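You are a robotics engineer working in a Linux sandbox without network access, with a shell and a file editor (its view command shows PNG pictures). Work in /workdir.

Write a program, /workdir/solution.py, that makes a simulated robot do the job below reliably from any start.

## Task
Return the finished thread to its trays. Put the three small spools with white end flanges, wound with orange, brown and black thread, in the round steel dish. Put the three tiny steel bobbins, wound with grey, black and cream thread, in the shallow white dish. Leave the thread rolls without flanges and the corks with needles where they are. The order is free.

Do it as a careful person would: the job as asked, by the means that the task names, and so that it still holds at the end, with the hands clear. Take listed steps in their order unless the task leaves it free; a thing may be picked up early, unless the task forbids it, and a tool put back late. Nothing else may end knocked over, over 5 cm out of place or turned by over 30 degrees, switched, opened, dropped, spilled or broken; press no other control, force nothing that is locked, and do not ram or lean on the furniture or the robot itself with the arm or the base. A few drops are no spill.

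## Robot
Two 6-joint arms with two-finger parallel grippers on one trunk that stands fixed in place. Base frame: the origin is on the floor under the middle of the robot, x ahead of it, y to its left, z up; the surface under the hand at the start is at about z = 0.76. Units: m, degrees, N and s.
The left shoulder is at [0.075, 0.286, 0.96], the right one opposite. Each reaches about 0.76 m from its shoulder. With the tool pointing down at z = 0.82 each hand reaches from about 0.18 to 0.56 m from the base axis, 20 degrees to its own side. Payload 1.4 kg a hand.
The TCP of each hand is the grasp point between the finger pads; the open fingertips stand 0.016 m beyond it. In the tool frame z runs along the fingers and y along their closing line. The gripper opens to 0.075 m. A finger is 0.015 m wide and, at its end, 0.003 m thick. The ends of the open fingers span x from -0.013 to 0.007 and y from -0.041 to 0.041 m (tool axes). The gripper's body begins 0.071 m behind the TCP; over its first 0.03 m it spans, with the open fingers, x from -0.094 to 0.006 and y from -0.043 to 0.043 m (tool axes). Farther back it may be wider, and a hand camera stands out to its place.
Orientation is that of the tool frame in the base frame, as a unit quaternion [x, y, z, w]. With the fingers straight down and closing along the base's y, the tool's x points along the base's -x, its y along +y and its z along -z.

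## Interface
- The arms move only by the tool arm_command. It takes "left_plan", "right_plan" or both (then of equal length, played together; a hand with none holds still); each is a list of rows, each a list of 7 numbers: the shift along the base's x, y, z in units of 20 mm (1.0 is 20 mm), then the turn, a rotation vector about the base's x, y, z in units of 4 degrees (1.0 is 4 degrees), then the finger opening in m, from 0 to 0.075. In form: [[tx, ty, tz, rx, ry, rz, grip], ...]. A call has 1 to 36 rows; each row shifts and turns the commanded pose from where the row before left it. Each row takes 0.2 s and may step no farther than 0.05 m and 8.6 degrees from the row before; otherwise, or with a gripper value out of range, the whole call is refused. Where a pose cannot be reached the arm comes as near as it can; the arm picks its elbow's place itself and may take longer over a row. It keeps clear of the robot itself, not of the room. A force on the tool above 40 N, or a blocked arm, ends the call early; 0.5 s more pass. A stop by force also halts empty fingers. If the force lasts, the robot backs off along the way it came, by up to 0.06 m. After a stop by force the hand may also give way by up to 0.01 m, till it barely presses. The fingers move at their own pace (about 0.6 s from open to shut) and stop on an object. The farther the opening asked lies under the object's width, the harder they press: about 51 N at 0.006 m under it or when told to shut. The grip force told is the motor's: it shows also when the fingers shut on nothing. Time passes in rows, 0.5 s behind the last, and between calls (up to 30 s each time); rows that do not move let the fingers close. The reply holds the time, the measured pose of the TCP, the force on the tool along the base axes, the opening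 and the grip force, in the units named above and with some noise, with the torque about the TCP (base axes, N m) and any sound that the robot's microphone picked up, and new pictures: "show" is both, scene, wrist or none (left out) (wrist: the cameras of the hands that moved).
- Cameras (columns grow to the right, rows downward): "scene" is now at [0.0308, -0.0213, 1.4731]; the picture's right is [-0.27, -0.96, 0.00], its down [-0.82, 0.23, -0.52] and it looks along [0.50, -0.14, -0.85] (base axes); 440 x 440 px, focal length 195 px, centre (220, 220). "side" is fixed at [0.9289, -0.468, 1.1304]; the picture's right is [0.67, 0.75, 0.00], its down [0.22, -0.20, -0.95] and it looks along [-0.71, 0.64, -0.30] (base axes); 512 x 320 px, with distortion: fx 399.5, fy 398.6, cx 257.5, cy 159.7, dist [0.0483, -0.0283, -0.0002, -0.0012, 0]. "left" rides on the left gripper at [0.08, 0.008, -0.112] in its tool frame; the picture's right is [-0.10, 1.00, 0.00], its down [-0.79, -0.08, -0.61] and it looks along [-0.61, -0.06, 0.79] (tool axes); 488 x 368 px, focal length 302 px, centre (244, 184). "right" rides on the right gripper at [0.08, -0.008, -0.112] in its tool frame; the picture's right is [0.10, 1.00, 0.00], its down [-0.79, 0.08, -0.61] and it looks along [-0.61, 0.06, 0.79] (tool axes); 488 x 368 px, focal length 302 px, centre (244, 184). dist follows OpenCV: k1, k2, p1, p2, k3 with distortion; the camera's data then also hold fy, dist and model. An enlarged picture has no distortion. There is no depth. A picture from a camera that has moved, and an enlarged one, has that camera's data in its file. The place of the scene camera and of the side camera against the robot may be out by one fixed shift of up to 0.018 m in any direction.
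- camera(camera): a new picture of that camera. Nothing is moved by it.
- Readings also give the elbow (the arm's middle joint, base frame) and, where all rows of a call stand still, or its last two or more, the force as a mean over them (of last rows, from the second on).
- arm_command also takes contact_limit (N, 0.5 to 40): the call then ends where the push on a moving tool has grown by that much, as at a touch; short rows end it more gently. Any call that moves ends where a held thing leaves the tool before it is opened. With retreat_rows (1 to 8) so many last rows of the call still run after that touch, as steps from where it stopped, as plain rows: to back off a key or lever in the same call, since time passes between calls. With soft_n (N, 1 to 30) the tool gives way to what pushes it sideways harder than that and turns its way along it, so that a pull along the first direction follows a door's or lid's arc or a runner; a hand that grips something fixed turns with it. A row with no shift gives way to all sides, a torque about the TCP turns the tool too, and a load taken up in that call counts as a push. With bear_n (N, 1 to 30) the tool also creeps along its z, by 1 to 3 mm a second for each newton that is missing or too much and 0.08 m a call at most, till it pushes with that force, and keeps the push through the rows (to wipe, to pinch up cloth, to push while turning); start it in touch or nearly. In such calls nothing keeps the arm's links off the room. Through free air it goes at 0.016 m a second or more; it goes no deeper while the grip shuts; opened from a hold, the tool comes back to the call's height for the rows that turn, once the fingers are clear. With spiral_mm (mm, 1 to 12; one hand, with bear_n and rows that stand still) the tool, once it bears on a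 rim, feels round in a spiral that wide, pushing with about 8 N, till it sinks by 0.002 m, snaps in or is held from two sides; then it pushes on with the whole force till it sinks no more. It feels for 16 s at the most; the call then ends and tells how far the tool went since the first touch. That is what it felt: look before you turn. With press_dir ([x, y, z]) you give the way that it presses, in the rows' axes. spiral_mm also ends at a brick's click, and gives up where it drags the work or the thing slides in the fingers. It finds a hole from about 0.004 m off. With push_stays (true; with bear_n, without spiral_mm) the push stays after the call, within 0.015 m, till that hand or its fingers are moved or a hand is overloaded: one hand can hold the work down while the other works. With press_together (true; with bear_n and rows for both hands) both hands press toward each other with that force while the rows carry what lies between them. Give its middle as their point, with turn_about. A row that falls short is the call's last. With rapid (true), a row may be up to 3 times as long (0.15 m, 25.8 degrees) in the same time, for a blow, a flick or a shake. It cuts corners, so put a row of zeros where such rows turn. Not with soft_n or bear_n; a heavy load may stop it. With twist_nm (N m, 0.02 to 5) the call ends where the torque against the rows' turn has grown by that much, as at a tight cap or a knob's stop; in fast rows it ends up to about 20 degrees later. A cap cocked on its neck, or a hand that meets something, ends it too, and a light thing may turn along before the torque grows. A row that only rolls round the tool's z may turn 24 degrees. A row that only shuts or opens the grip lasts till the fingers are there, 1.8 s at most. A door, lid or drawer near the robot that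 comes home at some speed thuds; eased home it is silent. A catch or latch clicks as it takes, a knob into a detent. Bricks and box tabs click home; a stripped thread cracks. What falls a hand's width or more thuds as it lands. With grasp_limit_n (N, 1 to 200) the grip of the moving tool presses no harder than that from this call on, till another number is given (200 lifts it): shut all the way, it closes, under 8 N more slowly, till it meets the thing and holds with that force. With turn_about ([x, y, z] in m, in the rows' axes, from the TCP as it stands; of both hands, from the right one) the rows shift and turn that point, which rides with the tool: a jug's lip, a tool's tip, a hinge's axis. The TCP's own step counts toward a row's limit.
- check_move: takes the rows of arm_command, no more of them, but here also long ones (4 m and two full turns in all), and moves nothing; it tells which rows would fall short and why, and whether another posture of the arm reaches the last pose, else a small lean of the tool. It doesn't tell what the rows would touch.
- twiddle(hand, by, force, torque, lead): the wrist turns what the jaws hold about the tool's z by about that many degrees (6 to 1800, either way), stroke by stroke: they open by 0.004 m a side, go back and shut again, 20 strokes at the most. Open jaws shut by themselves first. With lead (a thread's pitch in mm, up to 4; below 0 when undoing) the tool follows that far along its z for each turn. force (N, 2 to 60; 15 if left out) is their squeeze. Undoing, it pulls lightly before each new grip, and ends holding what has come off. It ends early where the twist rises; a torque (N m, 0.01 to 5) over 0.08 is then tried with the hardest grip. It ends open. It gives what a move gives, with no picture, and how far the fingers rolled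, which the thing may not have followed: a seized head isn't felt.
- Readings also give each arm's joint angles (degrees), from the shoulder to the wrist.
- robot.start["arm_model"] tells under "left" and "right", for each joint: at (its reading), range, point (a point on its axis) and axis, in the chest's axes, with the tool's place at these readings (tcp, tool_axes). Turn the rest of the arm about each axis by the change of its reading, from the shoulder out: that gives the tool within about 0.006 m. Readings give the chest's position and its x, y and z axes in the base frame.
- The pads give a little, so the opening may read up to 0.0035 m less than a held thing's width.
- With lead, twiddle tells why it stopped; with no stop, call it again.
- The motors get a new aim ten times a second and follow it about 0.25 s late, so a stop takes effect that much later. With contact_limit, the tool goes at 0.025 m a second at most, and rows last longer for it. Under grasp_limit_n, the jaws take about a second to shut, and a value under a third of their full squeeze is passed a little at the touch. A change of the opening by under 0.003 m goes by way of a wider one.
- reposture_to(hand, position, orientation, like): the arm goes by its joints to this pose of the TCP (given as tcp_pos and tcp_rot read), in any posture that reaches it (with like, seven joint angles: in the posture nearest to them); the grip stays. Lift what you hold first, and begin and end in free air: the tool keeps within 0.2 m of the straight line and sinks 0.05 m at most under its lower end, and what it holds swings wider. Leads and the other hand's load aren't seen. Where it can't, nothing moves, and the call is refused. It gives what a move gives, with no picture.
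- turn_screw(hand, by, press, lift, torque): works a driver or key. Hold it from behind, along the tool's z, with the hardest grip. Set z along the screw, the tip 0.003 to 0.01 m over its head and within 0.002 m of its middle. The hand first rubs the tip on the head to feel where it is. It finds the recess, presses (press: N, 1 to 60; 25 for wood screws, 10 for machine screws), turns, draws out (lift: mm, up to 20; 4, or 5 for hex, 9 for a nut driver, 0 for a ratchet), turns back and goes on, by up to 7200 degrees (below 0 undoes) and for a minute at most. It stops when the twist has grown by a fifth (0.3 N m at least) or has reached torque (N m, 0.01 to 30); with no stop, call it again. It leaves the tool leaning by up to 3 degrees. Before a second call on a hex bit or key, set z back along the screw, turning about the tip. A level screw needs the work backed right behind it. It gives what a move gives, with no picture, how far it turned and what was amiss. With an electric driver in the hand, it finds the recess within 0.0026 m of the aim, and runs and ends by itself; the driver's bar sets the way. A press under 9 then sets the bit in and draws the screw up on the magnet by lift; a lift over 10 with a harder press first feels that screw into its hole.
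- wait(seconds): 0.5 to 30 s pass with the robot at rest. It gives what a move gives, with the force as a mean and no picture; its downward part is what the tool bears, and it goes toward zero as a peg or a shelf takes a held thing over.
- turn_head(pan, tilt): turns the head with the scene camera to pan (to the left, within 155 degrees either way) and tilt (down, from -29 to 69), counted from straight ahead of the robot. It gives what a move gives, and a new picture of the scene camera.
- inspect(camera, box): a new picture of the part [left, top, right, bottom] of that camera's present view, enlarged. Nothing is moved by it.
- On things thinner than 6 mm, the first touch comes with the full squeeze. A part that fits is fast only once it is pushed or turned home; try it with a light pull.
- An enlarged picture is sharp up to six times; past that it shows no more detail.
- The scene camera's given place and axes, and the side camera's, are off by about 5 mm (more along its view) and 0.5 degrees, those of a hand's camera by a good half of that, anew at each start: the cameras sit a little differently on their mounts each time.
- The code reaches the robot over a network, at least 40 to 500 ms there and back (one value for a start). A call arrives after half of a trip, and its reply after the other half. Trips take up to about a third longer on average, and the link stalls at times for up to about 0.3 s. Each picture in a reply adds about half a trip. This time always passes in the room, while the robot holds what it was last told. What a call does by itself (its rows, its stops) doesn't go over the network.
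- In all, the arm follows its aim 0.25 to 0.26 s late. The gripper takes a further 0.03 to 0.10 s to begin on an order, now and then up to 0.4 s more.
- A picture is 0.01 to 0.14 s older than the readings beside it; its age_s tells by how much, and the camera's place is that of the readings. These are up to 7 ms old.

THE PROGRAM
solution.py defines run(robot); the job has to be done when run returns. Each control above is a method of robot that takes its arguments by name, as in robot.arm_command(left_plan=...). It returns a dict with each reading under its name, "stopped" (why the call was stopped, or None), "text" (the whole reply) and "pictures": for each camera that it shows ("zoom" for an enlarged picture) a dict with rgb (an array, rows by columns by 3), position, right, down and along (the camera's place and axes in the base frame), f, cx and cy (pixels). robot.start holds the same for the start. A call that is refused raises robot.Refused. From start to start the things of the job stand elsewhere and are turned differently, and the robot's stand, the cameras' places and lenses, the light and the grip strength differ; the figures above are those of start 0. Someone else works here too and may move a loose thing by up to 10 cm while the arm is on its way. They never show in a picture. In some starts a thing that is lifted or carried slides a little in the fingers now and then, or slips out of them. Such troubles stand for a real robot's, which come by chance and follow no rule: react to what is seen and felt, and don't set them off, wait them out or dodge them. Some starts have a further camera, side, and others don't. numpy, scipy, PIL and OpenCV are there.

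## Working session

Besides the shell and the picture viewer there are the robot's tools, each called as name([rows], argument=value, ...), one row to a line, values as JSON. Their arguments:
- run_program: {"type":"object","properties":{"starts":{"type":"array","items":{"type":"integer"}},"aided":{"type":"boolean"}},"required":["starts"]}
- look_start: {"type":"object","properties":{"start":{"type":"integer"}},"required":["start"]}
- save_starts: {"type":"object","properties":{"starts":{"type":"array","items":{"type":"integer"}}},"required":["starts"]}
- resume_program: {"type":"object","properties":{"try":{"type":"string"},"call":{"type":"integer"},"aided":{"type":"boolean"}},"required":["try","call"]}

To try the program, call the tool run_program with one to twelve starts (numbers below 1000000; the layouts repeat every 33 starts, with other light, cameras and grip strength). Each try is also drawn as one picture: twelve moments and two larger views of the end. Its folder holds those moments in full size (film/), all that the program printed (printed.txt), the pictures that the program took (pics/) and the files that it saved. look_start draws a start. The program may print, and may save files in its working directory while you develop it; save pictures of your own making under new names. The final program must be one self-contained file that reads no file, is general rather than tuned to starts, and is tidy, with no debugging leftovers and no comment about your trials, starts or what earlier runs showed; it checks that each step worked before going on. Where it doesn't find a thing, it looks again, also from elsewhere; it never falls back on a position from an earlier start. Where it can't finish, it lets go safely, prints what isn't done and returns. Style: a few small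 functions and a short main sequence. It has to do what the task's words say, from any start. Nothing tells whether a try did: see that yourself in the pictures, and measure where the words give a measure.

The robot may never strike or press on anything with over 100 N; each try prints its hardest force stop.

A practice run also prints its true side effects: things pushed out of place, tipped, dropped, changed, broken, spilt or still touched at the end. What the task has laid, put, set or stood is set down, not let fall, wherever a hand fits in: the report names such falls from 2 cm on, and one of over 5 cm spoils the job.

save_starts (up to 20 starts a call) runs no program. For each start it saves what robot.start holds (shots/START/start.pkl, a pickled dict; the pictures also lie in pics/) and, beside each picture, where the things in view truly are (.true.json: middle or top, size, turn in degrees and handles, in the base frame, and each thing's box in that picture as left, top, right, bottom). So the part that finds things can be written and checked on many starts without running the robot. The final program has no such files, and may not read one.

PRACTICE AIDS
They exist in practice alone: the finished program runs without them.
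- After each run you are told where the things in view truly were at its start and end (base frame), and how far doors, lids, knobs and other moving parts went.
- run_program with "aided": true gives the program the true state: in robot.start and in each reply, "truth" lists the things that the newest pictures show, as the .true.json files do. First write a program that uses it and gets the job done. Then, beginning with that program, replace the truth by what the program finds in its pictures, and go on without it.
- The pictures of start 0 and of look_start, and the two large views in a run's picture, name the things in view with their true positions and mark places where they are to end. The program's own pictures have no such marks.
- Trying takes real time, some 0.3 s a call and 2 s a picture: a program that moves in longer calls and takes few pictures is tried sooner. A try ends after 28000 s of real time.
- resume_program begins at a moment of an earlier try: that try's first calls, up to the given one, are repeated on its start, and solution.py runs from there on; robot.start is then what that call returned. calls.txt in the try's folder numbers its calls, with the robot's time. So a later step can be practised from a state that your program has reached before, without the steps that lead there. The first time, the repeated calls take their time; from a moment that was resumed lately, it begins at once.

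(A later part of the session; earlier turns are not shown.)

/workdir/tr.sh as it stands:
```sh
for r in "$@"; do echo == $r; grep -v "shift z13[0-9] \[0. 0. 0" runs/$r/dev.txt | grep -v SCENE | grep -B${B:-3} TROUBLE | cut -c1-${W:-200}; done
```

run_program(starts=[469625,798089,44593,583767,252939,839014,486691,549334,611033,265222])

```text
start 469625: the program ran to its end; ended at 604 s after 263 calls; force stops 0; side effects: none; picture: runs/020_start469625/film.png
truly, at the start (base frame, m): thread spool middle [0.282, -0.053, 0.777], turned -96.0 degrees; bobbin dish middle [0.355, 0.08, 0.781], turned -90.0 degrees; thread spool middle [0.426, -0.048, 0.777], turned -94.0 degrees; thread spool middle [0.361, -0.053, 0.777], turned -96.0 degrees; bobbin middle [0.427, -0.156, 0.77], turned -86.0 degrees; button dish middle [0.49, 0.06, 0.772], turned -90.0 degrees; bobbin middle [0.391, -0.154, 0.77], turned -75.0 degrees; bobbin middle [0.309, -0.156, 0.766], turned -48.0 degrees; sewing needle middle [0.246, -0.161, 0.787], turned 56.0 degrees; sewing needle middle [0.245, -0.158, 0.78], turned 56.0 degrees; sewing needle middle [0.307, -0.104, 0.785], turned 43.0 degrees; sewing needle middle [0.308, -0.098, 0.785], turned 43.0 degrees; sewing needle middle [0.244, -0.148, 0.777], turned 57.0 degrees; sewing needle middle [0.303, -0.1, 0.779], turned 46.0 degrees; sewing needle middle [0.307, -0.106, 0.775], turned 42.0 degrees; sewing needle middle [0.309, -0.094, 0.777], turned 43.0 degrees
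truly, at the end (base frame, m): thread spool middle [0.339, 0.114, 0.791], turned -57.0 degrees; bobbin dish middle [0.355, 0.08, 0.781], turned -90.0 degrees; thread spool middle [0.348, 0.042, 0.791], turned -115.0 degrees; thread spool middle [0.386, 0.085, 0.791], turned -135.0 degrees; bobbin middle [0.501, 0.075, 0.779], turned -152.0 degrees; button dish middle [0.49, 0.06, 0.772], turned -90.0 degrees; bobbin middle [0.474, 0.048, 0.779], turned -68.0 degrees; bobbin middle [0.506, 0.05, 0.774], turned 58.0 degrees; bag lining middle [0.284, 0.366, 0.775], its own corners [[0.177, 0.485, 0.774], [0.182, 0.253, 0.774], [0.375, 0.252, 0.776], [0.37, 0.485, 0.776]], 100% lying open; fine metal zip middle [0.317, -0.361, 0.764], turned -90.0 degrees; zip tape middle [0.312, -0.343, 0.762], turned to -0.0 degrees (shut 0.0, open 100.0); zip tape middle [0.329, -0.402, 0.762], turned to -0.0 degrees (shut 0.0, open 100.0); felt-covered pressing board middle [0.28, 0.37, 0.767], turned -90.0 degrees; zip tape middle [0.296, -0.328, 0.761], turned to -0.0 degrees (shut 0.0, open 100.0); long two-way metal zip middle [0.352, -0.332, 0.761], turned -90.0 degrees; zip tape middle [0.314, -0.314, 0.762], turned to 0.0 degrees (shut 0.0, open 100.0)
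truly, parts that move: zip tape turns from 0 (shut) to 100 (open) degrees: -0 at the start, -0 to -0 on the way, -0 at the end; zip tape turns from 0 (shut) to 100 (open) degrees: -0 at the start, -0 to -0 on the way, -0 at the end; zip pull turns from 0 (shut) to 165 (open) degrees: -0 at the start, -0 to -0 on the way, -0 at the end; zip tape turns from 0 (shut) to 100 (open) degrees: -0.1 at the start, -0.1 to -0.1 on the way, -0.1 at the end; zip slider slides from 0 (shut) to 176 (open) mm: 0 at the start, 0 to 0 on the way, 0 at the end; zip tape turns from 0 (shut) to 100 (open) degrees: 0 at the start, 0 to 0 on the way, 0 at the end; zip tape turns from 0 (shut) to 100 (open) degrees: 0 at the start, 0 to 0 on the way, 0 at the end; zip tape turns from 0 (shut) to 100 (open) degrees: -0 at the start, -0 to -0 on the way, -0 at the end
Done: all spools and bobbins are in their dishes

start 798089: the program ran to its end; ended at 673 s after 262 calls; force stops 0; side effects: none; picture: runs/020_start798089/film.png
truly, at the start (base frame, m): thread spool middle [0.332, -0.003, 0.777], turned -96.0 degrees; bobbin dish middle [0.405, 0.13, 0.781], turned -90.0 degrees; thread spool middle [0.476, 0.002, 0.777], turned -94.0 degrees; thread spool middle [0.411, -0.003, 0.777], turned -96.0 degrees; bobbin middle [0.477, -0.106, 0.77], turned -86.0 degrees; button dish middle [0.54, 0.11, 0.772], turned -90.0 degrees; bobbin middle [0.441, -0.104, 0.77], turned -75.0 degrees; bobbin middle [0.366, -0.084, 0.766], turned -24.0 degrees; sewing needle middle [0.296, -0.111, 0.787], turned 56.0 degrees; sewing needle middle [0.291, -0.102, 0.785], turned 57.0 degrees; sewing needle middle [0.294, -0.116, 0.781], turned 56.0 degrees; sewing needle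 middle [0.295, -0.108, 0.78], turned 56.0 degrees; sewing needle middle [0.289, -0.121, 0.779], turned 57.0 degrees; sewing needle middle [0.294, -0.098, 0.777], turned 57.0 degrees; sewing needle middle [0.289, -0.112, 0.774], turned 57.0 degrees; sewing needle middle [0.293, -0.103, 0.772], turned 57.0 degrees
truly, at the end (base frame, m): thread spool middle [0.383, 0.102, 0.791], turned -127.0 degrees; bobbin dish middle [0.405, 0.13, 0.781], turned -90.0 degrees; thread spool middle [0.411, 0.163, 0.791], turned -13.0 degrees; thread spool middle [0.434, 0.119, 0.791], turned -57.0 degrees; bobbin middle [0.555, 0.113, 0.774], turned -151.0 degrees; button dish middle [0.54, 0.11, 0.772], turned -90.0 degrees; bobbin middle [0.528, 0.13, 0.774], turned 28.0 degrees; bobbin middle [0.533, 0.098, 0.774], turned -72.0 degrees; bag lining middle [0.334, 0.416, 0.775], its own corners [[0.227, 0.535, 0.774], [0.232, 0.303, 0.774], [0.425, 0.302, 0.776], [0.42, 0.535, 0.776]], 100% lying open; zip tape middle [0.319, -0.344, 0.761], turned to 0.0 degrees (shut 0.0, open 100.0); felt-covered pressing board middle [0.33, 0.42, 0.767], turned -90.0 degrees; zip pull middle [0.273, -0.341, 0.765], turned to -0.0 degrees (shut 0.0, open 165.0); zip tape middle [0.304, -0.311, 0.763], turned to -0.0 degrees (shut 0.0, open 100.0); zip tape middle [0.379, -0.352, 0.762], turned to -0.0 degrees (shut 0.0, open 100.0); fine metal zip middle [0.367, -0.311, 0.764], turned -90.0 degrees; zip tape middle [0.259, -0.342, 0.762], turned to 0.0 degrees (shut 0.0, open 100.0)
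truly, parts that move: zip tape turns from 0 (shut) to 100 (open) degrees: 0 at the start, 0 to 0 on the way, 0 at the end; zip tape turns from 0 (shut) to 100 (open) degrees: -0 at the start, -0 to -0 on the way, -0 at the end; zip pull turns from 0 (shut) to 165 (open) degrees: -0 at the start, -0 to -0 on the way, -0 at the end; zip tape turns from 0 (shut) to 100 (open) degrees: -0 at the start, -0 to -0 on the way, -0 at the end; zip tape turns from 0 (shut) to 100 (open) degrees: 0 at the start, 0 to 0 on the way, 0 at the end; zip slider slides from 0 (shut) to 312 (open) mm: -0 at the start, -0 to -0 on the way, -0 at the end; zip tape turns from 0 (shut) to 100 (open) degrees: 0 at the start, -0.5 to 0 on the way, -0.2 at the end; zip tape turns from 0 (shut) to 100 (open) degrees: 0 at the start, 0 to 0 on the way, 0 at the end
Done: all spools and bobbins are in their dishes

start 44593: the program ran to its end; ended at 750 s after 304 calls; force stops 0; side effects: none; picture: runs/020_start44593/film.png
truly, at the start (base frame, m): thread spool middle [0.332, -0.003, 0.777], turned -96.0 degrees; bobbin dish middle [0.405, 0.13, 0.781], turned -90.0 degrees; thread spool middle [0.476, 0.002, 0.777], turned -94.0 degrees; thread spool middle [0.411, -0.003, 0.777], turned -96.0 degrees; bobbin middle [0.477, -0.106, 0.77], turned -86.0 degrees; button dish middle [0.54, 0.11, 0.772], turned -90.0 degrees; bobbin middle [0.441, -0.104, 0.77], turned -75.0 degrees; bobbin middle [0.377, -0.094, 0.766], turned 178.0 degrees; sewing needle middle [0.296, -0.111, 0.787], turned 56.0 degrees; sewing needle middle [0.291, -0.102, 0.785], turned 57.0 degrees; sewing needle middle [0.294, -0.116, 0.781], turned 56.0 degrees; sewing needle middle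 [0.295, -0.108, 0.78], turned 56.0 degrees; sewing needle middle [0.289, -0.121, 0.779], turned 57.0 degrees; sewing needle middle [0.294, -0.098, 0.777], turned 57.0 degrees; sewing needle middle [0.289, -0.112, 0.774], turned 57.0 degrees; sewing needle middle [0.293, -0.103, 0.772], turned 57.0 degrees
truly, at the end (base frame, m): thread spool middle [0.437, 0.112, 0.791], turned -27.0 degrees; bobbin dish middle [0.405, 0.13, 0.781], turned -90.0 degrees; thread spool middle [0.402, 0.158, 0.791], turned -107.0 degrees; thread spool middle [0.382, 0.11, 0.791], turned 72.0 degrees; bobbin middle [0.539, 0.085, 0.776], turned -128.0 degrees; button dish middle [0.54, 0.11, 0.772], turned -90.0 degrees; bobbin middle [0.524, 0.109, 0.778], turned -129.0 degrees; bobbin middle [0.536, 0.126, 0.774], turned -18.0 degrees; bag lining middle [0.334, 0.416, 0.775], its own corners [[0.227, 0.535, 0.774], [0.232, 0.303, 0.774], [0.425, 0.302, 0.776], [0.42, 0.535, 0.776]], 100% lying open; zip tape middle [0.319, -0.344, 0.761], turned to 0.0 degrees (shut 0.0, open 100.0); zip tape middle [0.379, -0.352, 0.762], turned to -0.0 degrees (shut 0.0, open 100.0); felt-covered pressing board middle [0.33, 0.42, 0.767], turned -90.0 degrees; zip pull middle [0.273, -0.341, 0.765], turned to -0.0 degrees (shut 0.0, open 165.0); zip tape middle [0.304, -0.311, 0.763], turned to -0.0 degrees (shut 0.0, open 100.0); fine metal zip middle [0.367, -0.311, 0.764], turned -90.0 degrees; zip slider middle [0.262, -0.341, 0.762], slid to -0.0 (shut 0.0, open 0.312)
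truly, parts that move: zip tape turns from 0 (shut) to 100 (open) degrees: 0 at the start, 0 to 0 on the way, 0 at the end; zip tape turns from 0 (shut) to 100 (open) degrees: -0 at the start, -0 to -0 on the way, -0 at the end; zip pull turns from 0 (shut) to 165 (open) degrees: -0 at the start, -0 to -0 on the way, -0 at the end; zip tape turns from 0 (shut) to 100 (open) degrees: -0 at the start, -0 to -0 on the way, -0 at the end; zip tape turns from 0 (shut) to 100 (open) degrees: 0 at the start, 0 to 0 on the way, 0 at the end; zip slider slides from 0 (shut) to 312 (open) mm: -0 at the start, -0 to -0 on the way, -0 at the end; zip tape turns from 0 (shut) to 100 (open) degrees: 0 at the start, -0.5 to 0 on the way, -0.2 at the end; zip tape turns from 0 (shut) to 100 (open) degrees: -0 at the start, -0 to -0 on the way, -0 at the end
Done: all spools and bobbins are in their dishes

start 583767: the program ran to its end; ended at 615 s after 266 calls; force stops 0; side effects: none; picture: runs/020_start583767/film.png
truly, at the start (base frame, m): thread spool middle [0.332, -0.003, 0.777], turned -96.0 degrees; bobbin dish middle [0.405, 0.13, 0.781], turned -90.0 degrees; thread spool middle [0.476, 0.002, 0.777], turned -94.0 degrees; thread spool middle [0.411, -0.003, 0.777], turned -96.0 degrees; bobbin middle [0.477, -0.106, 0.77], turned -86.0 degrees; button dish middle [0.54, 0.11, 0.772], turned -90.0 degrees; bobbin middle [0.441, -0.104, 0.77], turned -75.0 degrees; bobbin middle [0.378, -0.087, 0.766], turned 177.0 degrees; sewing needle middle [0.296, -0.111, 0.787], turned 56.0 degrees; sewing needle middle [0.291, -0.102, 0.785], turned 57.0 degrees; sewing needle middle [0.294, -0.116, 0.781], turned 56.0 degrees; sewing needle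 middle [0.295, -0.108, 0.78], turned 56.0 degrees; sewing needle middle [0.289, -0.121, 0.779], turned 57.0 degrees; linen thread roll middle [0.254, -0.005, 0.779], turned -92.0 degrees; printed needle cork middle [0.245, -0.111, 0.775], turned 64.0 degrees; sewing needle middle [0.294, -0.098, 0.777], turned 57.0 degrees
truly, at the end (base frame, m): thread spool middle [0.438, 0.143, 0.791], turned -152.0 degrees; bobbin dish middle [0.405, 0.13, 0.781], turned -90.0 degrees; thread spool middle [0.376, 0.155, 0.791], turned -64.0 degrees; thread spool middle [0.402, 0.103, 0.791], turned 121.0 degrees; bobbin middle [0.568, 0.119, 0.778], turned -75.0 degrees; button dish middle [0.54, 0.11, 0.772], turned -90.0 degrees; bobbin middle [0.534, 0.094, 0.775], turned -43.0 degrees; bobbin middle [0.525, 0.121, 0.774], turned -155.0 degrees; bag lining middle [0.334, 0.416, 0.775], its own corners [[0.227, 0.535, 0.774], [0.232, 0.303, 0.774], [0.425, 0.302, 0.776], [0.42, 0.535, 0.776]], 100% lying open; zip tape middle [0.319, -0.344, 0.761], turned to 0.0 degrees (shut 0.0, open 100.0); felt-covered pressing board middle [0.33, 0.42, 0.767], turned -90.0 degrees; zip tape middle [0.379, -0.352, 0.762], turned to -0.0 degrees (shut 0.0, open 100.0); zip pull middle [0.273, -0.341, 0.765], turned to -0.0 degrees (shut 0.0, open 165.0); zip tape middle [0.304, -0.311, 0.763], turned to -0.0 degrees (shut 0.0, open 100.0); fine metal zip middle [0.367, -0.311, 0.764], turned -90.0 degrees; zip tape middle [0.259, -0.342, 0.762], turned to 0.0 degrees (shut 0.0, open 100.0)
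truly, parts that move: zip tape turns from 0 (shut) to 100 (open) degrees: 0 at the start, 0 to 0 on the way, 0 at the end; zip tape turns from 0 (shut) to 100 (open) degrees: -0 at the start, -0 to -0 on the way, -0 at the end; zip pull turns from 0 (shut) to 165 (open) degrees: -0 at the start, -0 to -0 on the way, -0 at the end; zip tape turns from 0 (shut) to 100 (open) degrees: -0 at the start, -0 to -0 on the way, -0 at the end; zip slider slides from 0 (shut) to 312 (open) mm: -0 at the start, -0 to -0 on the way, -0 at the end; zip tape turns from 0 (shut) to 100 (open) degrees: 0 at the start, 0 to 0 on the way, 0 at the end; zip tape turns from 0 (shut) to 100 (open) degrees: -0 at the start, -0 to -0 on the way, -0 at the end; zip tape turns from 0 (shut) to 100 (open) degrees: -0.2 at the start, -0.2 to -0.2 on the way, -0.2 at the end
Done: all spools and bobbins are in their dishes

start 252939: the program ran to its end; ended at 690 s after 264 calls; force stops 0; side effects: none; picture: runs/020_start252939/film.png
truly, at the start (base frame, m): thread spool middle [0.382, -0.003, 0.777], turned -96.0 degrees; bobbin dish middle [0.455, 0.13, 0.781], turned -90.0 degrees; thread spool middle [0.526, 0.002, 0.777], turned -94.0 degrees; thread spool middle [0.461, -0.003, 0.777], turned -96.0 degrees; bobbin middle [0.527, -0.106, 0.77], turned -86.0 degrees; button dish middle [0.59, 0.11, 0.772], turned -90.0 degrees; bobbin middle [0.491, -0.104, 0.77], turned -75.0 degrees; bobbin middle [0.451, -0.062, 0.766], turned -109.0 degrees; sewing needle middle [0.346, -0.111, 0.787], turned 56.0 degrees; sewing needle middle [0.341, -0.102, 0.785], turned 57.0 degrees; sewing needle middle [0.344, -0.116, 0.781], turned 56.0 degrees; sewing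 needle middle [0.339, -0.121, 0.779], turned 57.0 degrees; sewing needle middle [0.345, -0.108, 0.78], turned 56.0 degrees; printed needle cork middle [0.295, -0.111, 0.775], turned 64.0 degrees; sewing needle middle [0.344, -0.098, 0.777], turned 57.0 degrees; sewing needle middle [0.339, -0.112, 0.774], turned 57.0 degrees
truly, at the end (base frame, m): thread spool middle [0.436, 0.102, 0.791], turned 59.0 degrees; bobbin dish middle [0.455, 0.13, 0.781], turned -90.0 degrees; thread spool middle [0.445, 0.164, 0.791], turned 94.0 degrees; thread spool middle [0.488, 0.115, 0.791], turned -116.0 degrees; bobbin middle [0.604, 0.127, 0.779], turned 114.0 degrees; button dish middle [0.59, 0.11, 0.772], turned -90.0 degrees; bobbin middle [0.572, 0.091, 0.779], turned -28.0 degrees; bobbin middle [0.568, 0.115, 0.774], turned -79.0 degrees; zip pull middle [0.323, -0.341, 0.765], turned to -0.0 degrees (shut 0.0, open 165.0); zip slider middle [0.312, -0.341, 0.762], slid to -0.0 (shut 0.0, open 0.312); zip tape middle [0.309, -0.342, 0.762], turned to 0.0 degrees (shut 0.0, open 100.0); zip tape middle [0.369, -0.344, 0.761], turned to 0.0 degrees (shut 0.0, open 100.0); zip tape middle [0.354, -0.311, 0.763], turned to -0.0 degrees (shut 0.0, open 100.0); zip tape middle [0.286, -0.309, 0.764], turned to 0.0 degrees (shut 0.0, open 100.0); bag lining middle [0.384, 0.416, 0.775], its own corners [[0.277, 0.535, 0.774], [0.282, 0.303, 0.774], [0.475, 0.302, 0.776], [0.47, 0.535, 0.776]], 100% lying open; felt-covered pressing board middle [0.38, 0.42, 0.767], turned -90.0 degrees
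truly, parts that move: zip pull turns from 0 (shut) to 165 (open) degrees: -0 at the start, -0 to -0 on the way, -0 at the end; zip slider slides from 0 (shut) to 312 (open) mm: -0 at the start, -0 to -0 on the way, -0 at the end; zip tape turns from 0 (shut) to 100 (open) degrees: 0 at the start, 0 to 0 on the way, 0 at the end; zip tape turns from 0 (shut) to 100 (open) degrees: 0 at the start, 0 to 0 on the way, 0 at the end; zip tape turns from 0 (shut) to 100 (open) degrees: -0 at the start, -0 to -0 on the way, -0 at the end; zip tape turns from 0 (shut) to 100 (open) degrees: 0 at the start, 0 to 0 on the way, 0 at the end; zip tape turns from 0 (shut) to 100 (open) degrees: 0 at the start, 0 to 0 on the way, 0 at the end; zip tape turns from 0 (shut) to 100 (open) degrees: 0 at the start, 0 to 0 on the way, 0 at the end
Done: all spools and bobbins are in their dishes

start 839014: the program ran to its end; ended at 588 s after 267 calls; force stops 0; side effects: none; picture: runs/020_start839014/film.png
truly, at the start (base frame, m): thread spool middle [0.382, -0.003, 0.777], turned -96.0 degrees; bobbin dish middle [0.455, 0.13, 0.781], turned -90.0 degrees; thread spool middle [0.526, 0.002, 0.777], turned -94.0 degrees; thread spool middle [0.461, -0.003, 0.777], turned -96.0 degrees; bobbin middle [0.527, -0.106, 0.77], turned -86.0 degrees; button dish middle [0.59, 0.11, 0.772], turned -90.0 degrees; bobbin middle [0.491, -0.104, 0.77], turned -75.0 degrees; bobbin middle [0.423, -0.087, 0.766], turned -14.0 degrees; linen thread roll middle [0.304, -0.005, 0.779], turned -92.0 degrees; sewing needle middle [0.346, -0.111, 0.787], turned 56.0 degrees; sewing needle middle [0.341, -0.102, 0.785], turned 57.0 degrees; sewing needle middle [0.344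, -0.116, 0.781], turned 56.0 degrees; sewing needle middle [0.339, -0.121, 0.779], turned 57.0 degrees; printed needle cork middle [0.295, -0.111, 0.775], turned 64.0 degrees; sewing needle middle [0.345, -0.108, 0.78], turned 56.0 degrees; sewing needle middle [0.339, -0.112, 0.774], turned 57.0 degrees
truly, at the end (base frame, m): thread spool middle [0.427, 0.105, 0.791], turned 51.0 degrees; bobbin dish middle [0.455, 0.13, 0.781], turned -90.0 degrees; thread spool middle [0.49, 0.12, 0.791], turned -2.0 degrees; thread spool middle [0.438, 0.16, 0.791], turned -83.0 degrees; bobbin middle [0.616, 0.108, 0.779], turned 123.0 degrees; button dish middle [0.59, 0.109, 0.772], turned -91.0 degrees; bobbin middle [0.573, 0.082, 0.778], turned -141.0 degrees; bobbin middle [0.576, 0.114, 0.774], turned 28.0 degrees; zip pull middle [0.323, -0.341, 0.765], turned to -0.0 degrees (shut 0.0, open 165.0); zip slider middle [0.312, -0.341, 0.762], slid to -0.0 (shut 0.0, open 0.312); zip tape middle [0.309, -0.342, 0.762], turned to 0.0 degrees (shut 0.0, open 100.0); zip tape middle [0.369, -0.344, 0.761], turned to 0.0 degrees (shut 0.0, open 100.0); bag lining middle [0.384, 0.416, 0.775], its own corners [[0.277, 0.535, 0.774], [0.282, 0.303, 0.774], [0.475, 0.302, 0.776], [0.47, 0.535, 0.776]], 100% lying open; zip tape middle [0.354, -0.311, 0.763], turned to -0.0 degrees (shut 0.0, open 100.0); zip tape middle [0.286, -0.309, 0.764], turned to 0.0 degrees (shut 0.0, open 100.0); felt-covered pressing board middle [0.38, 0.42, 0.767], turned -90.0 degrees
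truly, parts that move: zip pull turns from 0 (shut) to 165 (open) degrees: -0 at the start, -0 to -0 on the way, -0 at the end; zip slider slides from 0 (shut) to 312 (open) mm: -0 at the start, -0 to -0 on the way, -0 at the end; zip tape turns from 0 (shut) to 100 (open) degrees: 0 at the start, 0 to 0 on the way, 0 at the end; zip tape turns from 0 (shut) to 100 (open) degrees: 0 at the start, 0 to 0 on the way, 0 at the end; zip tape turns from 0 (shut) to 100 (open) degrees: -0 at the start, -0 to -0 on the way, -0 at the end; zip tape turns from 0 (shut) to 100 (open) degrees: 0 at the start, 0 to 0 on the way, 0 at the end; zip tape turns from 0 (shut) to 100 (open) degrees: 0 at the start, 0 to 0 on the way, 0 at the end; zip tape turns from 0 (shut) to 100 (open) degrees: -0 at the start, -0 to -0 on the way, -0 at the end
Done: all spools and bobbins are in their dishes

start 486691: the program ran to its end; ended at 604 s after 264 calls; force stops 0; side effects: none; picture: runs/020_start486691/film.png
truly, at the start (base frame, m): thread spool middle [0.332, -0.053, 0.777], turned -96.0 degrees; bobbin dish middle [0.405, 0.08, 0.781], turned -90.0 degrees; thread spool middle [0.476, -0.048, 0.777], turned -94.0 degrees; thread spool middle [0.411, -0.053, 0.777], turned -96.0 degrees; bobbin middle [0.477, -0.156, 0.77], turned -86.0 degrees; button dish middle [0.54, 0.06, 0.772], turned -90.0 degrees; bobbin middle [0.441, -0.154, 0.77], turned -75.0 degrees; bobbin middle [0.378, -0.148, 0.766], turned 92.0 degrees; sewing needle middle [0.296, -0.161, 0.787], turned 56.0 degrees; sewing needle middle [0.291, -0.152, 0.785], turned 57.0 degrees; sewing needle middle [0.294, -0.166, 0.781], turned 56.0 degrees; sewing needle middle [0.295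, -0.158, 0.78], turned 56.0 degrees; sewing needle middle [0.289, -0.171, 0.779], turned 57.0 degrees; sewing needle middle [0.294, -0.148, 0.777], turned 57.0 degrees; sewing needle middle [0.289, -0.162, 0.774], turned 57.0 degrees; sewing needle middle [0.293, -0.153, 0.772], turned 57.0 degrees
truly, at the end (base frame, m): thread spool middle [0.421, 0.114, 0.791], turned -132.0 degrees; bobbin dish middle [0.405, 0.08, 0.781], turned -90.0 degrees; thread spool middle [0.396, 0.045, 0.791], turned -146.0 degrees; thread spool middle [0.373, 0.097, 0.791], turned 130.0 degrees; bobbin middle [0.55, 0.078, 0.779], turned 154.0 degrees; button dish middle [0.54, 0.06, 0.772], turned -90.0 degrees; bobbin middle [0.527, 0.049, 0.778], turned -73.0 degrees; bobbin middle [0.553, 0.045, 0.774], turned -47.0 degrees; bag lining middle [0.334, 0.366, 0.775], its own corners [[0.227, 0.485, 0.774], [0.232, 0.253, 0.774], [0.425, 0.252, 0.776], [0.42, 0.485, 0.776]], 100% lying open; felt-covered pressing board middle [0.33, 0.37, 0.767], turned -90.0 degrees; zip tape middle [0.304, -0.361, 0.763], turned to -0.0 degrees (shut 0.0, open 100.0); zip tape middle [0.319, -0.394, 0.761], turned to 0.0 degrees (shut 0.0, open 100.0); fine metal zip middle [0.367, -0.361, 0.764], turned -90.0 degrees; zip tape middle [0.301, -0.339, 0.762], turned to 0.0 degrees (shut 0.0, open 100.0); zip tape middle [0.362, -0.343, 0.762], turned to -0.0 degrees (shut 0.0, open 100.0); zip tape middle [0.346, -0.328, 0.761], turned to -0.0 degrees (shut 0.0, open 100.0)
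truly, parts that move: zip tape turns from 0 (shut) to 100 (open) degrees: -0 at the start, -0 to -0 on the way, -0 at the end; zip tape turns from 0 (shut) to 100 (open) degrees: 0 at the start, 0 to 0 on the way, 0 at the end; zip tape turns from 0 (shut) to 100 (open) degrees: 0 at the start, 0 to 0 on the way, 0 at the end; zip tape turns from 0 (shut) to 100 (open) degrees: -0 at the start, -0 to -0 on the way, -0 at the end; zip tape turns from 0 (shut) to 100 (open) degrees: -0 at the start, -0 to -0 on the way, -0 at the end; zip tape turns from 0 (shut) to 100 (open) degrees: -0 at the start, -0.2 to -0 on the way, -0.2 at the end; zip pull turns from 0 (shut) to 165 (open) degrees: -0 at the start, -0 to -0 on the way, -0 at the end; zip tape turns from 0 (shut) to 100 (open) degrees: -0 at the start, -0 to -0 on the way, -0 at the end
Done: all spools and bobbins are in their dishes

start 549334: the program ran to its end; ended at 883 s after 339 calls; force stops 0; side effects: cork plain needle2 was pushed out of place; cork plain needle2 came off; picture: runs/020_start549334/film.png
truly, at the start (base frame, m): thread spool middle [0.382, -0.003, 0.777], turned -96.0 degrees; bobbin dish middle [0.455, 0.13, 0.781], turned -90.0 degrees; thread spool middle [0.526, 0.002, 0.777], turned -94.0 degrees; thread spool middle [0.461, -0.003, 0.777], turned -96.0 degrees; bobbin middle [0.527, -0.106, 0.77], turned -86.0 degrees; button dish middle [0.59, 0.11, 0.772], turned -90.0 degrees; bobbin middle [0.491, -0.104, 0.77], turned -75.0 degrees; bobbin middle [0.446, -0.107, 0.766], turned 154.0 degrees; linen thread roll middle [0.303, -0.062, 0.777], turned -102.0 degrees; printed needle cork middle [0.295, -0.111, 0.775], turned 64.0 degrees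; sewing needle middle [0.342, -0.102, 0.785], turned 57.0 degrees; sewing needle middle [0.346, -0.111, 0.787], turned 56.0 degrees; sewing needle middle [0.344, -0.116, 0.781], turned 56.0 degrees; sewing needle middle [0.345, -0.108, 0.78], turned 56.0 degrees; sewing needle middle [0.339, -0.121, 0.779], turned 57.0 degrees; sewing needle middle [0.344, -0.098, 0.777], turned 57.0 degrees
truly, at the end (base frame, m): thread spool middle [0.415, 0.13, 0.791], turned 168.0 degrees; bobbin dish middle [0.455, 0.13, 0.781], turned -90.0 degrees; thread spool middle [0.481, 0.154, 0.791], turned -166.0 degrees; thread spool middle [0.455, 0.101, 0.791], turned -111.0 degrees; bobbin middle [0.586, 0.084, 0.774], turned 178.0 degrees; button dish middle [0.589, 0.108, 0.772], turned -91.0 degrees; bobbin middle [0.566, 0.103, 0.774], turned 172.0 degrees; bobbin middle [0.581, 0.125, 0.774], turned 162.0 degrees; zip pull middle [0.323, -0.341, 0.765], turned to -0.0 degrees (shut 0.0, open 165.0); zip slider middle [0.312, -0.341, 0.762], slid to -0.0 (shut 0.0, open 0.312); zip tape middle [0.309, -0.341, 0.762], turned to 0.0 degrees (shut 0.0, open 100.0); zip tape middle [0.369, -0.344, 0.761], turned to 0.0 degrees (shut 0.0, open 100.0); zip tape middle [0.354, -0.311, 0.763], turned to -0.0 degrees (shut 0.0, open 100.0); bag lining middle [0.384, 0.416, 0.775], its own corners [[0.277, 0.535, 0.774], [0.282, 0.303, 0.774], [0.475, 0.302, 0.776], [0.47, 0.535, 0.776]], 100% lying open; zip tape middle [0.286, -0.309, 0.764], turned to 0.0 degrees (shut 0.0, open 100.0); felt-covered pressing board middle [0.38, 0.42, 0.767], turned -90.0 degrees
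truly, parts that move: zip pull turns from 0 (shut) to 165 (open) degrees: -0 at the start, -0 to -0 on the way, -0 at the end; zip slider slides from 0 (shut) to 312 (open) mm: -0 at the start, -0 to -0 on the way, -0 at the end; zip tape turns from 0 (shut) to 100 (open) degrees: 0 at the start, 0 to 0 on the way, 0 at the end; zip tape turns from 0 (shut) to 100 (open) degrees: 0 at the start, 0 to 0 on the way, 0 at the end; zip tape turns from 0 (shut) to 100 (open) degrees: -0 at the start, -0 to -0 on the way, -0 at the end; zip tape turns from 0 (shut) to 100 (open) degrees: 0 at the start, 0 to 0 on the way, 0 at the end; zip tape turns from 0 (shut) to 100 (open) degrees: 0 at the start, -0.5 to 0 on the way, -0.5 at the end; zip tape turns from 0 (shut) to 100 (open) degrees: 0 at the start, 0 to 0 on the way, 0 at the end
Looking again: the fingers do not get down to the spool
Done: all spools and bobbins are in their dishes

start 611033: the program ran to its end; ended at 811 s after 367 calls; force stops 0; side effects: none; picture: runs/020_start611033/film.png
truly, at the start (base frame, m): thread spool middle [0.382, -0.003, 0.777], turned -96.0 degrees; bobbin dish middle [0.455, 0.13, 0.781], turned -90.0 degrees; thread spool middle [0.526, 0.002, 0.777], turned -94.0 degrees; thread spool middle [0.461, -0.003, 0.777], turned -96.0 degrees; bobbin middle [0.527, -0.106, 0.77], turned -86.0 degrees; button dish middle [0.59, 0.11, 0.772], turned -90.0 degrees; bobbin middle [0.491, -0.104, 0.77], turned -75.0 degrees; bobbin middle [0.432, -0.082, 0.766], turned -139.0 degrees; sewing needle middle [0.346, -0.111, 0.787], turned 56.0 degrees; sewing needle middle [0.341, -0.102, 0.785], turned 57.0 degrees; sewing needle middle [0.344, -0.116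, 0.781], turned 56.0 degrees; sewing needle middle [0.345, -0.108, 0.78], turned 56.0 degrees; sewing needle middle [0.339, -0.121, 0.779], turned 57.0 degrees; printed needle cork middle [0.295, -0.111, 0.775], turned 64.0 degrees; sewing needle middle [0.344, -0.098, 0.777], turned 57.0 degrees; sewing needle middle [0.339, -0.112, 0.774], turned 57.0 degrees
truly, at the end (base frame, m): thread spool middle [0.491, 0.153, 0.791], turned 31.0 degrees; bobbin dish middle [0.456, 0.13, 0.781], turned -89.0 degrees; thread spool middle [0.462, 0.094, 0.791], turned -55.0 degrees; thread spool middle [0.423, 0.127, 0.791], turned -14.0 degrees; bobbin middle [0.602, 0.132, 0.779], turned -57.0 degrees; button dish middle [0.59, 0.11, 0.772], turned -90.0 degrees; bobbin middle [0.589, 0.099, 0.778], turned 128.0 degrees; bobbin middle [0.576, 0.115, 0.774], turned -112.0 degrees; zip pull middle [0.323, -0.341, 0.765], turned to -0.0 degrees (shut 0.0, open 165.0); zip slider middle [0.312, -0.341, 0.762], slid to -0.0 (shut 0.0, open 0.312); bag lining middle [0.384, 0.416, 0.775], its own corners [[0.277, 0.535, 0.774], [0.282, 0.303, 0.774], [0.475, 0.302, 0.776], [0.47, 0.535, 0.776]], 100% lying open; zip tape middle [0.309, -0.342, 0.762], turned to 0.0 degrees (shut 0.0, open 100.0); zip tape middle [0.369, -0.344, 0.761], turned to 0.0 degrees (shut 0.0, open 100.0); felt-covered pressing board middle [0.38, 0.42, 0.767], turned -90.0 degrees; zip tape middle [0.354, -0.311, 0.763], turned to -0.0 degrees (shut 0.0, open 100.0); zip tape middle [0.286, -0.309, 0.764], turned to 0.0 degrees (shut 0.0, open 100.0)
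truly, parts that move: zip pull turns from 0 (shut) to 165 (open) degrees: -0 at the start, -0 to -0 on the way, -0 at the end; zip slider slides from 0 (shut) to 312 (open) mm: -0 at the start, -0 to -0 on the way, -0 at the end; zip tape turns from 0 (shut) to 100 (open) degrees: 0 at the start, 0 to 0 on the way, 0 at the end; zip tape turns from 0 (shut) to 100 (open) degrees: 0 at the start, 0 to 0 on the way, 0 at the end; zip tape turns from 0 (shut) to 100 (open) degrees: -0 at the start, -0 to -0 on the way, -0 at the end; zip tape turns from 0 (shut) to 100 (open) degrees: 0 at the start, 0 to 0 on the way, 0 at the end; zip tape turns from 0 (shut) to 100 (open) degrees: 0 at the start, 0 to 0 on the way, 0 at the end; zip tape turns from 0 (shut) to 100 (open) degrees: 0 at the start, -0.5 to 0 on the way, -0.2 at the end
Looking again: the fingers are empty
Looking again: the fingers did not close on the spool
Looking again: the fingers did not close on the spool
Done: all spools and bobbins are in their dishes

start 265222: the program ran to its end; ended at 712 s after 309 calls; force stops 0; side effects: none; picture: runs/020_start265222/film.png
truly, at the start (base frame, m): thread spool middle [0.332, 0.047, 0.777], turned -96.0 degrees; bobbin dish middle [0.405, 0.18, 0.781], turned -90.0 degrees; thread spool middle [0.476, 0.052, 0.777], turned -94.0 degrees; thread spool middle [0.411, 0.047, 0.777], turned -96.0 degrees; bobbin middle [0.477, -0.056, 0.77], turned -86.0 degrees; button dish middle [0.54, 0.16, 0.772], turned -90.0 degrees; bobbin middle [0.441, -0.054, 0.77], turned -75.0 degrees; bobbin middle [0.393, -0.028, 0.766], turned -71.0 degrees; sewing needle middle [0.296, -0.061, 0.787], turned 56.0 degrees; sewing needle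 middle [0.292, -0.052, 0.785], turned 57.0 degrees; sewing needle middle [0.294, -0.066, 0.781], turned 56.0 degrees; sewing needle middle [0.289, -0.071, 0.779], turned 57.0 degrees; sewing needle middle [0.295, -0.058, 0.78], turned 56.0 degrees; printed needle cork middle [0.245, -0.061, 0.775], turned 64.0 degrees; sewing needle middle [0.294, -0.048, 0.777], turned 57.0 degrees; sewing needle middle [0.289, -0.062, 0.774], turned 57.0 degrees
truly, at the end (base frame, m): thread spool middle [0.439, 0.176, 0.791], turned -155.0 degrees; bobbin dish middle [0.405, 0.18, 0.781], turned -90.0 degrees; thread spool middle [0.398, 0.215, 0.791], turned -29.0 degrees; thread spool middle [0.372, 0.177, 0.791], turned -130.0 degrees; bobbin middle [0.551, 0.175, 0.779], turned 8.0 degrees; button dish middle [0.54, 0.16, 0.772], turned -90.0 degrees; bobbin middle [0.527, 0.173, 0.779], turned 95.0 degrees; bobbin middle [0.54, 0.137, 0.774], turned -130.0 degrees; zip tape middle [0.319, -0.294, 0.761], turned to 0.0 degrees (shut 0.0, open 100.0); zip tape middle [0.379, -0.302, 0.762], turned to -0.0 degrees (shut 0.0, open 100.0); zip pull middle [0.273, -0.291, 0.765], turned to -0.0 degrees (shut 0.0, open 165.0); zip tape middle [0.259, -0.292, 0.762], turned to 0.0 degrees (shut 0.0, open 100.0); fine metal zip middle [0.367, -0.261, 0.764], turned -90.0 degrees; zip tape middle [0.304, -0.261, 0.763], turned to -0.0 degrees (shut 0.0, open 100.0); stiff leather panel middle [0.26, -0.465, 0.761], turned -87.0 degrees; bag lining middle [0.334, 0.466, 0.775], its own corners [[0.227, 0.585, 0.774], [0.232, 0.353, 0.774], [0.425, 0.352, 0.776], [0.42, 0.585, 0.776]], 100% lying open
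truly, parts that move: zip tape turns from 0 (shut) to 100 (open) degrees: 0 at the start, 0 to 0 on the way, 0 at the end; zip tape turns from 0 (shut) to 100 (open) degrees: -0 at the start, -0 to -0 on the way, -0 at the end; zip pull turns from 0 (shut) to 165 (open) degrees: -0 at the start, -0 to -0 on the way, -0 at the end; zip slider slides from 0 (shut) to 312 (open) mm: -0 at the start, -0 to -0 on the way, -0 at the end; zip tape turns from 0 (shut) to 100 (open) degrees: 0 at the start, 0 to 0 on the way, 0 at the end; zip tape turns from 0 (shut) to 100 (open) degrees: -0 at the start, -0 to -0 on the way, -0 at the end; zip tape turns from 0 (shut) to 100 (open) degrees: -0.2 at the start, -0.2 to -0.2 on the way, -0.2 at the end; zip tape turns from 0 (shut) to 100 (open) degrees: 0.8 at the start, 0.8 to 0.8 on the way, 0.8 at the end
Looking again: the fingers do not get down to the spool
Done: all spools and bobbins are in their dishes
```

```bash
cd /workdir; head -60 runs/020_start549334/dev.txt | cut -c1-260; B=14 bash tr.sh 020_start265222
```

```text
[20 19s] SCENE (40, 58) st[460.5 135.6  21. ]U 0.72 | wh[596.6 113.9  12. ]U 0.77 | sp[465.8   1.8  17. ]173/0 18.91 | sp[387.1   1.5  17. ]173/0 14.60 | sp[531.2   6.6  17. ]175/0 13.93 | bo[ 531.1 -102.2   10.4]3/0 14.12 | bo[ 495.4 -100.    10.4]14/0 13.85 
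[20 19s] GRASP left [387.7   5.2  22.1 -96.9  -1.6 -22.6] open 56 cost 4.0
[20 19s]   shift z129 [0. 0. 0.] F [-0.9, 0.1, 0.0]
[23 52s]   look 0.34 off [ 3.6 14.6 -3.1] skew [1.5 2.3 2.7] at [392.2  18.   89.1 -94.3  -3.8 -21.4]
[23 52s]   fit spool [0.5 1.2 0.3] 0.55 0.29
[25 62s]   look 0.34 off [ 3.5 14.9 -3.7] skew [1.6 2.3 2.6] at [389.4   7.4  61.  -96.8  -1.7 -22.5]
[25 62s]   fit spool [0.6 0.9 0.3] 0.51 0.39
[26 69s]   shift z58 [-0.3  1.1  0.1] F [2.0, -0.4, 0.5]
[27 70s]   look 0.35 off [ 3.7 15.  -3.6] skew [1.6 2.3 2.5] at [389.    7.2  58.5 -97.   -1.9 -22.4]
[27 70s]   fit spool [0.5 0.9 0.3] 0.51 0.37
[27 70s]   shift z56 [-0.1  1.1  2.1] F [1.7, -1.7, 0.3]
[29 82s]   shift z22 [  6.4 -24.7  14.3] F [-1.9, -2.0, 7.0]
[29 82s] TROUBLE the fingers do not get down to the spool
[30 86s]   shift z67 [-13.6  45.1 -37.4] F [3.9, -3.2, -0.8]
[49 103s] SCENE (40, 58) st[460.5 135.6  21. ]U 0.64 | wh[596.6 113.8  12. ]U 0.78 | sp[465.7   1.8  17. ]173/0 19.29 | sp[377.7  41.   17. ]162/0 19.28 | sp[531.1   6.6  17. ]175/0 13.58 | bo[495.4 -99.9  10.4]14/0 14.35 | bo[ 531.1 -102.1   10.4]3/0 14.15 | 
[49 103s] GRASP left [375.3  41.5  22.2 -17.7   3.3  -5.2] open 49 cost 0.4
[49 103s]   shift z130 [0. 0. 0.] F [-2.9, -0.2, 1.0]
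[52 133s]   look 0.63 off [ 3.8 10.6 -3. ] skew [0.6 1.1 2.8] at [374.   36.7  91.2 -17.3   2.8  -6.3]
[52 133s]   fit spool [-0.3 -0.2  0.2] 0.63 0.62
[54 140s]   look 0.61 off [ 4.1 10.6 -3.3] skew [0.3 1.2 2.8] at [372.5  40.3  60.5 -17.9   3.2  -5. ]
[54 140s]   fit spool [-0.7  0.2  0.3] 0.64 0.62
[56 149s]   shift z58 [-0.1  0.1 -1.3] F [2.4, -1.6, -0.3]
[57 150s]   look 0.61 off [ 3.7 10.4 -3.1] skew [0.5 1.4 2.7] at [373.5  39.6  57.4 -18.    3.1  -4.8]
[57 150s]   fit spool [-0.6  0.2  0.2] 0.61 0.57
[57 150s]   shift z56 [-0.6 -0.2  1.1] F [2.6, -1.6, 0.9]
[58 157s]   shift z22 [-0.7  1.1  0.7] F [-0.2, 1.0, -0.2]
[59 160s]   grip 0.0 -> 33.4 [375.   41.8  23.1 -17.9   3.2  -4.9]
[59 160s] RELEASE steel dish [ 426.1  139.4   41.4 -102.9   -2.3   -3.7] cost 0.6
[60 165s]   shift z86 [ 0.8  0.7 -2.2] F [2.0, -1.1, -0.3]
[63 174s]   fit steel dish [ 0.2 -3.1 -2.2] 0.63 0.86
[65 179s]   fit steel dish [-0.3 -0.6  0.3] 0.64 0.86
[66 183s]   shift z66 [-0.6  0.4  1.6] F [-3.4, 2.1, -1.4]
[67 186s]   shift z41 [ 0.5 -0.7 -0.2] F [-1.9, 1.4, -0.3]
[67 186s]   shift z41 [ 0.   0.  -0.2] F [-1.9, 1.4, -0.3]
[68 188s]   grip 42.4 -> 42.4 [ 426.6  138.7   41.4 -102.9   -2.    -3.9]
[69 192s]   shift z98 [-0.4 -0.2 -3.5] F [1.9, -0.7, 0.1]
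[70 197s]   grip 0.0 -> 0.0 [ 427.8  138.3   95.  -102.9   -2.5   -3.8]
[89 213s] SCENE (40, 58) st[460.6 135.6  21. ]U 0.65 | wh[596.6 113.8  12. ]U 0.79 | sp[465.7   1.8  17. ]173/0 18.65 | sp[531.    6.5  17. ]175/0 13.91 | sp[420.6 134.4  31. ]76/0 12.47 | bo[ 531.  -102.2   10.4]3/0 15.40 | bo[ 495.4 -100.    10.4]14/0 13.80 
[89 213s] GRASP left [462.5   2.3  21.9  -6.2  -1.3 -15.9] open 51 cost 0.6
[89 213s]   shift z133 [0. 0. 0.] F [0.2, 0.4, -1.0]
[92 242s]   look 0.65 off [ 3.7 10.  -3.3] skew [0.  1.8 2.5] at [462.1   2.9  92.2  -6.3  -1.5 -15.7]
[92 242s]   fit spool [-0.  -0.1 -0. ] 0.83 0.83
[94 249s]   look 0.54 off [ 3.5 10.4 -3.7] skew [0.1 1.8 2.5] at [461.8   2.9  58.   -6.3  -1.5 -15.7]
[94 249s]   fit spool [-0.1  0.1 -0.1] 0.78 0.75
[94 249s]   shift z58 [-0.7 -0.3  0.2] F [1.5, -0.6, -0.5]
[95 254s]   look 0.54 off [ 3.6 10.3 -3.6] skew [0.1 1.8 2.5] at [461.8   2.8  58.1  -6.3  -1.4 -15.8]
[95 254s]   fit spool [ 0.1  0.  -0.1] 0.78 0.75
[96 260s]   shift z56 [-1.5  1.6 -0.2] F [-4.3, 3.0, 0.7]
[97 263s]   shift z22 [ 0.2 -0.7 -1.8] F [1.9, -0.4, -0.5]
[98 266s]   grip 0.0 -> 33.1 [462.5   1.5  20.2  -6.2  -1.2 -15.3]
[98 266s] RELEASE steel dish [461.5 104.5  39.  -21.2  -0.4 -13.4] cost 2.1
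[99 271s]   shift z84 [ 0.6 -0.2  3.2] F [0.4, 0.3, 0.4]
[102 279s]   fit steel dish [ 0.6  2.1 -1.1] 0.60 0.86
[104 284s]   fit steel dish [-0.1  0.3  0.2] 0.57 0.84
[105 287s]   shift z64 [ 1.5 -1.5  2.8] F [-1.7, 0.1, 0.0]
[106 290s]   shift z39 [-1.3  0.8 -1. ] F [-1.8, -0.2, 0.1]
[106 290s]   shift z39 [ 0.  0. -1.] F [-1.8, -0.2, 0.1]
[107 292s]   grip 42.1 -> 42.3 [460.4 105.2  38.2 -21.    0.1 -13. ]
[108 296s]   shift z95 [ 1.2 -0.  -3.4] F [3.7, -2.0, 0.5]
[109 300s]   grip 0.0 -> 0.4 [461.6 105.2  91.7 -20.9  -0.  -13.2]
== 020_start265222
[20 16s] GRASP left [341.5  53.5  21.5 -96.5  -0.  -11.2] open 56 cost 3.5
[20 16s]   shift z129 [0. 0. 0.] F [-1.2, -1.0, -2.0]
[23 47s]   look 0.36 off [ 9.6 22.6 -3.9] skew [2.2 3.7 2.8] at [351.6  76.1  87.7 -93.7  -4.   -9.5]
[23 47s]   fit spool [1.7 2.5 0.2] 0.51 0.19
[25 56s]   look 0.32 off [ 9.5 22.7 -4.5] skew [2.9 3.9 2.8] at [342.5  56.2  61.1 -96.6  -0.4 -10.5]
[25 56s]   fit spool [0.  1.1 0.2] 0.40 0.28
[26 63s]   shift z58 [-0.2  0.2 -0.8] F [-0.6, 0.8, -0.2]
[27 64s]   look 0.33 off [10.1 23.2 -5.2] skew [2.9 3.9 2.9] at [342.   55.3  56.4 -96.4  -0.3 -10.6]
[27 64s]   fit spool [0.1 1.4 0.3] 0.41 0.26
[27 64s]   shift z56 [0.4 0.3 0.6] F [-0.7, 0.1, 0.3]
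[29 76s]   shift z22 [  2.1 -19.8  -3. ] F [-3.4, 1.0, 11.9]
[29 76s] TROUBLE the fingers do not get down to the spool
```

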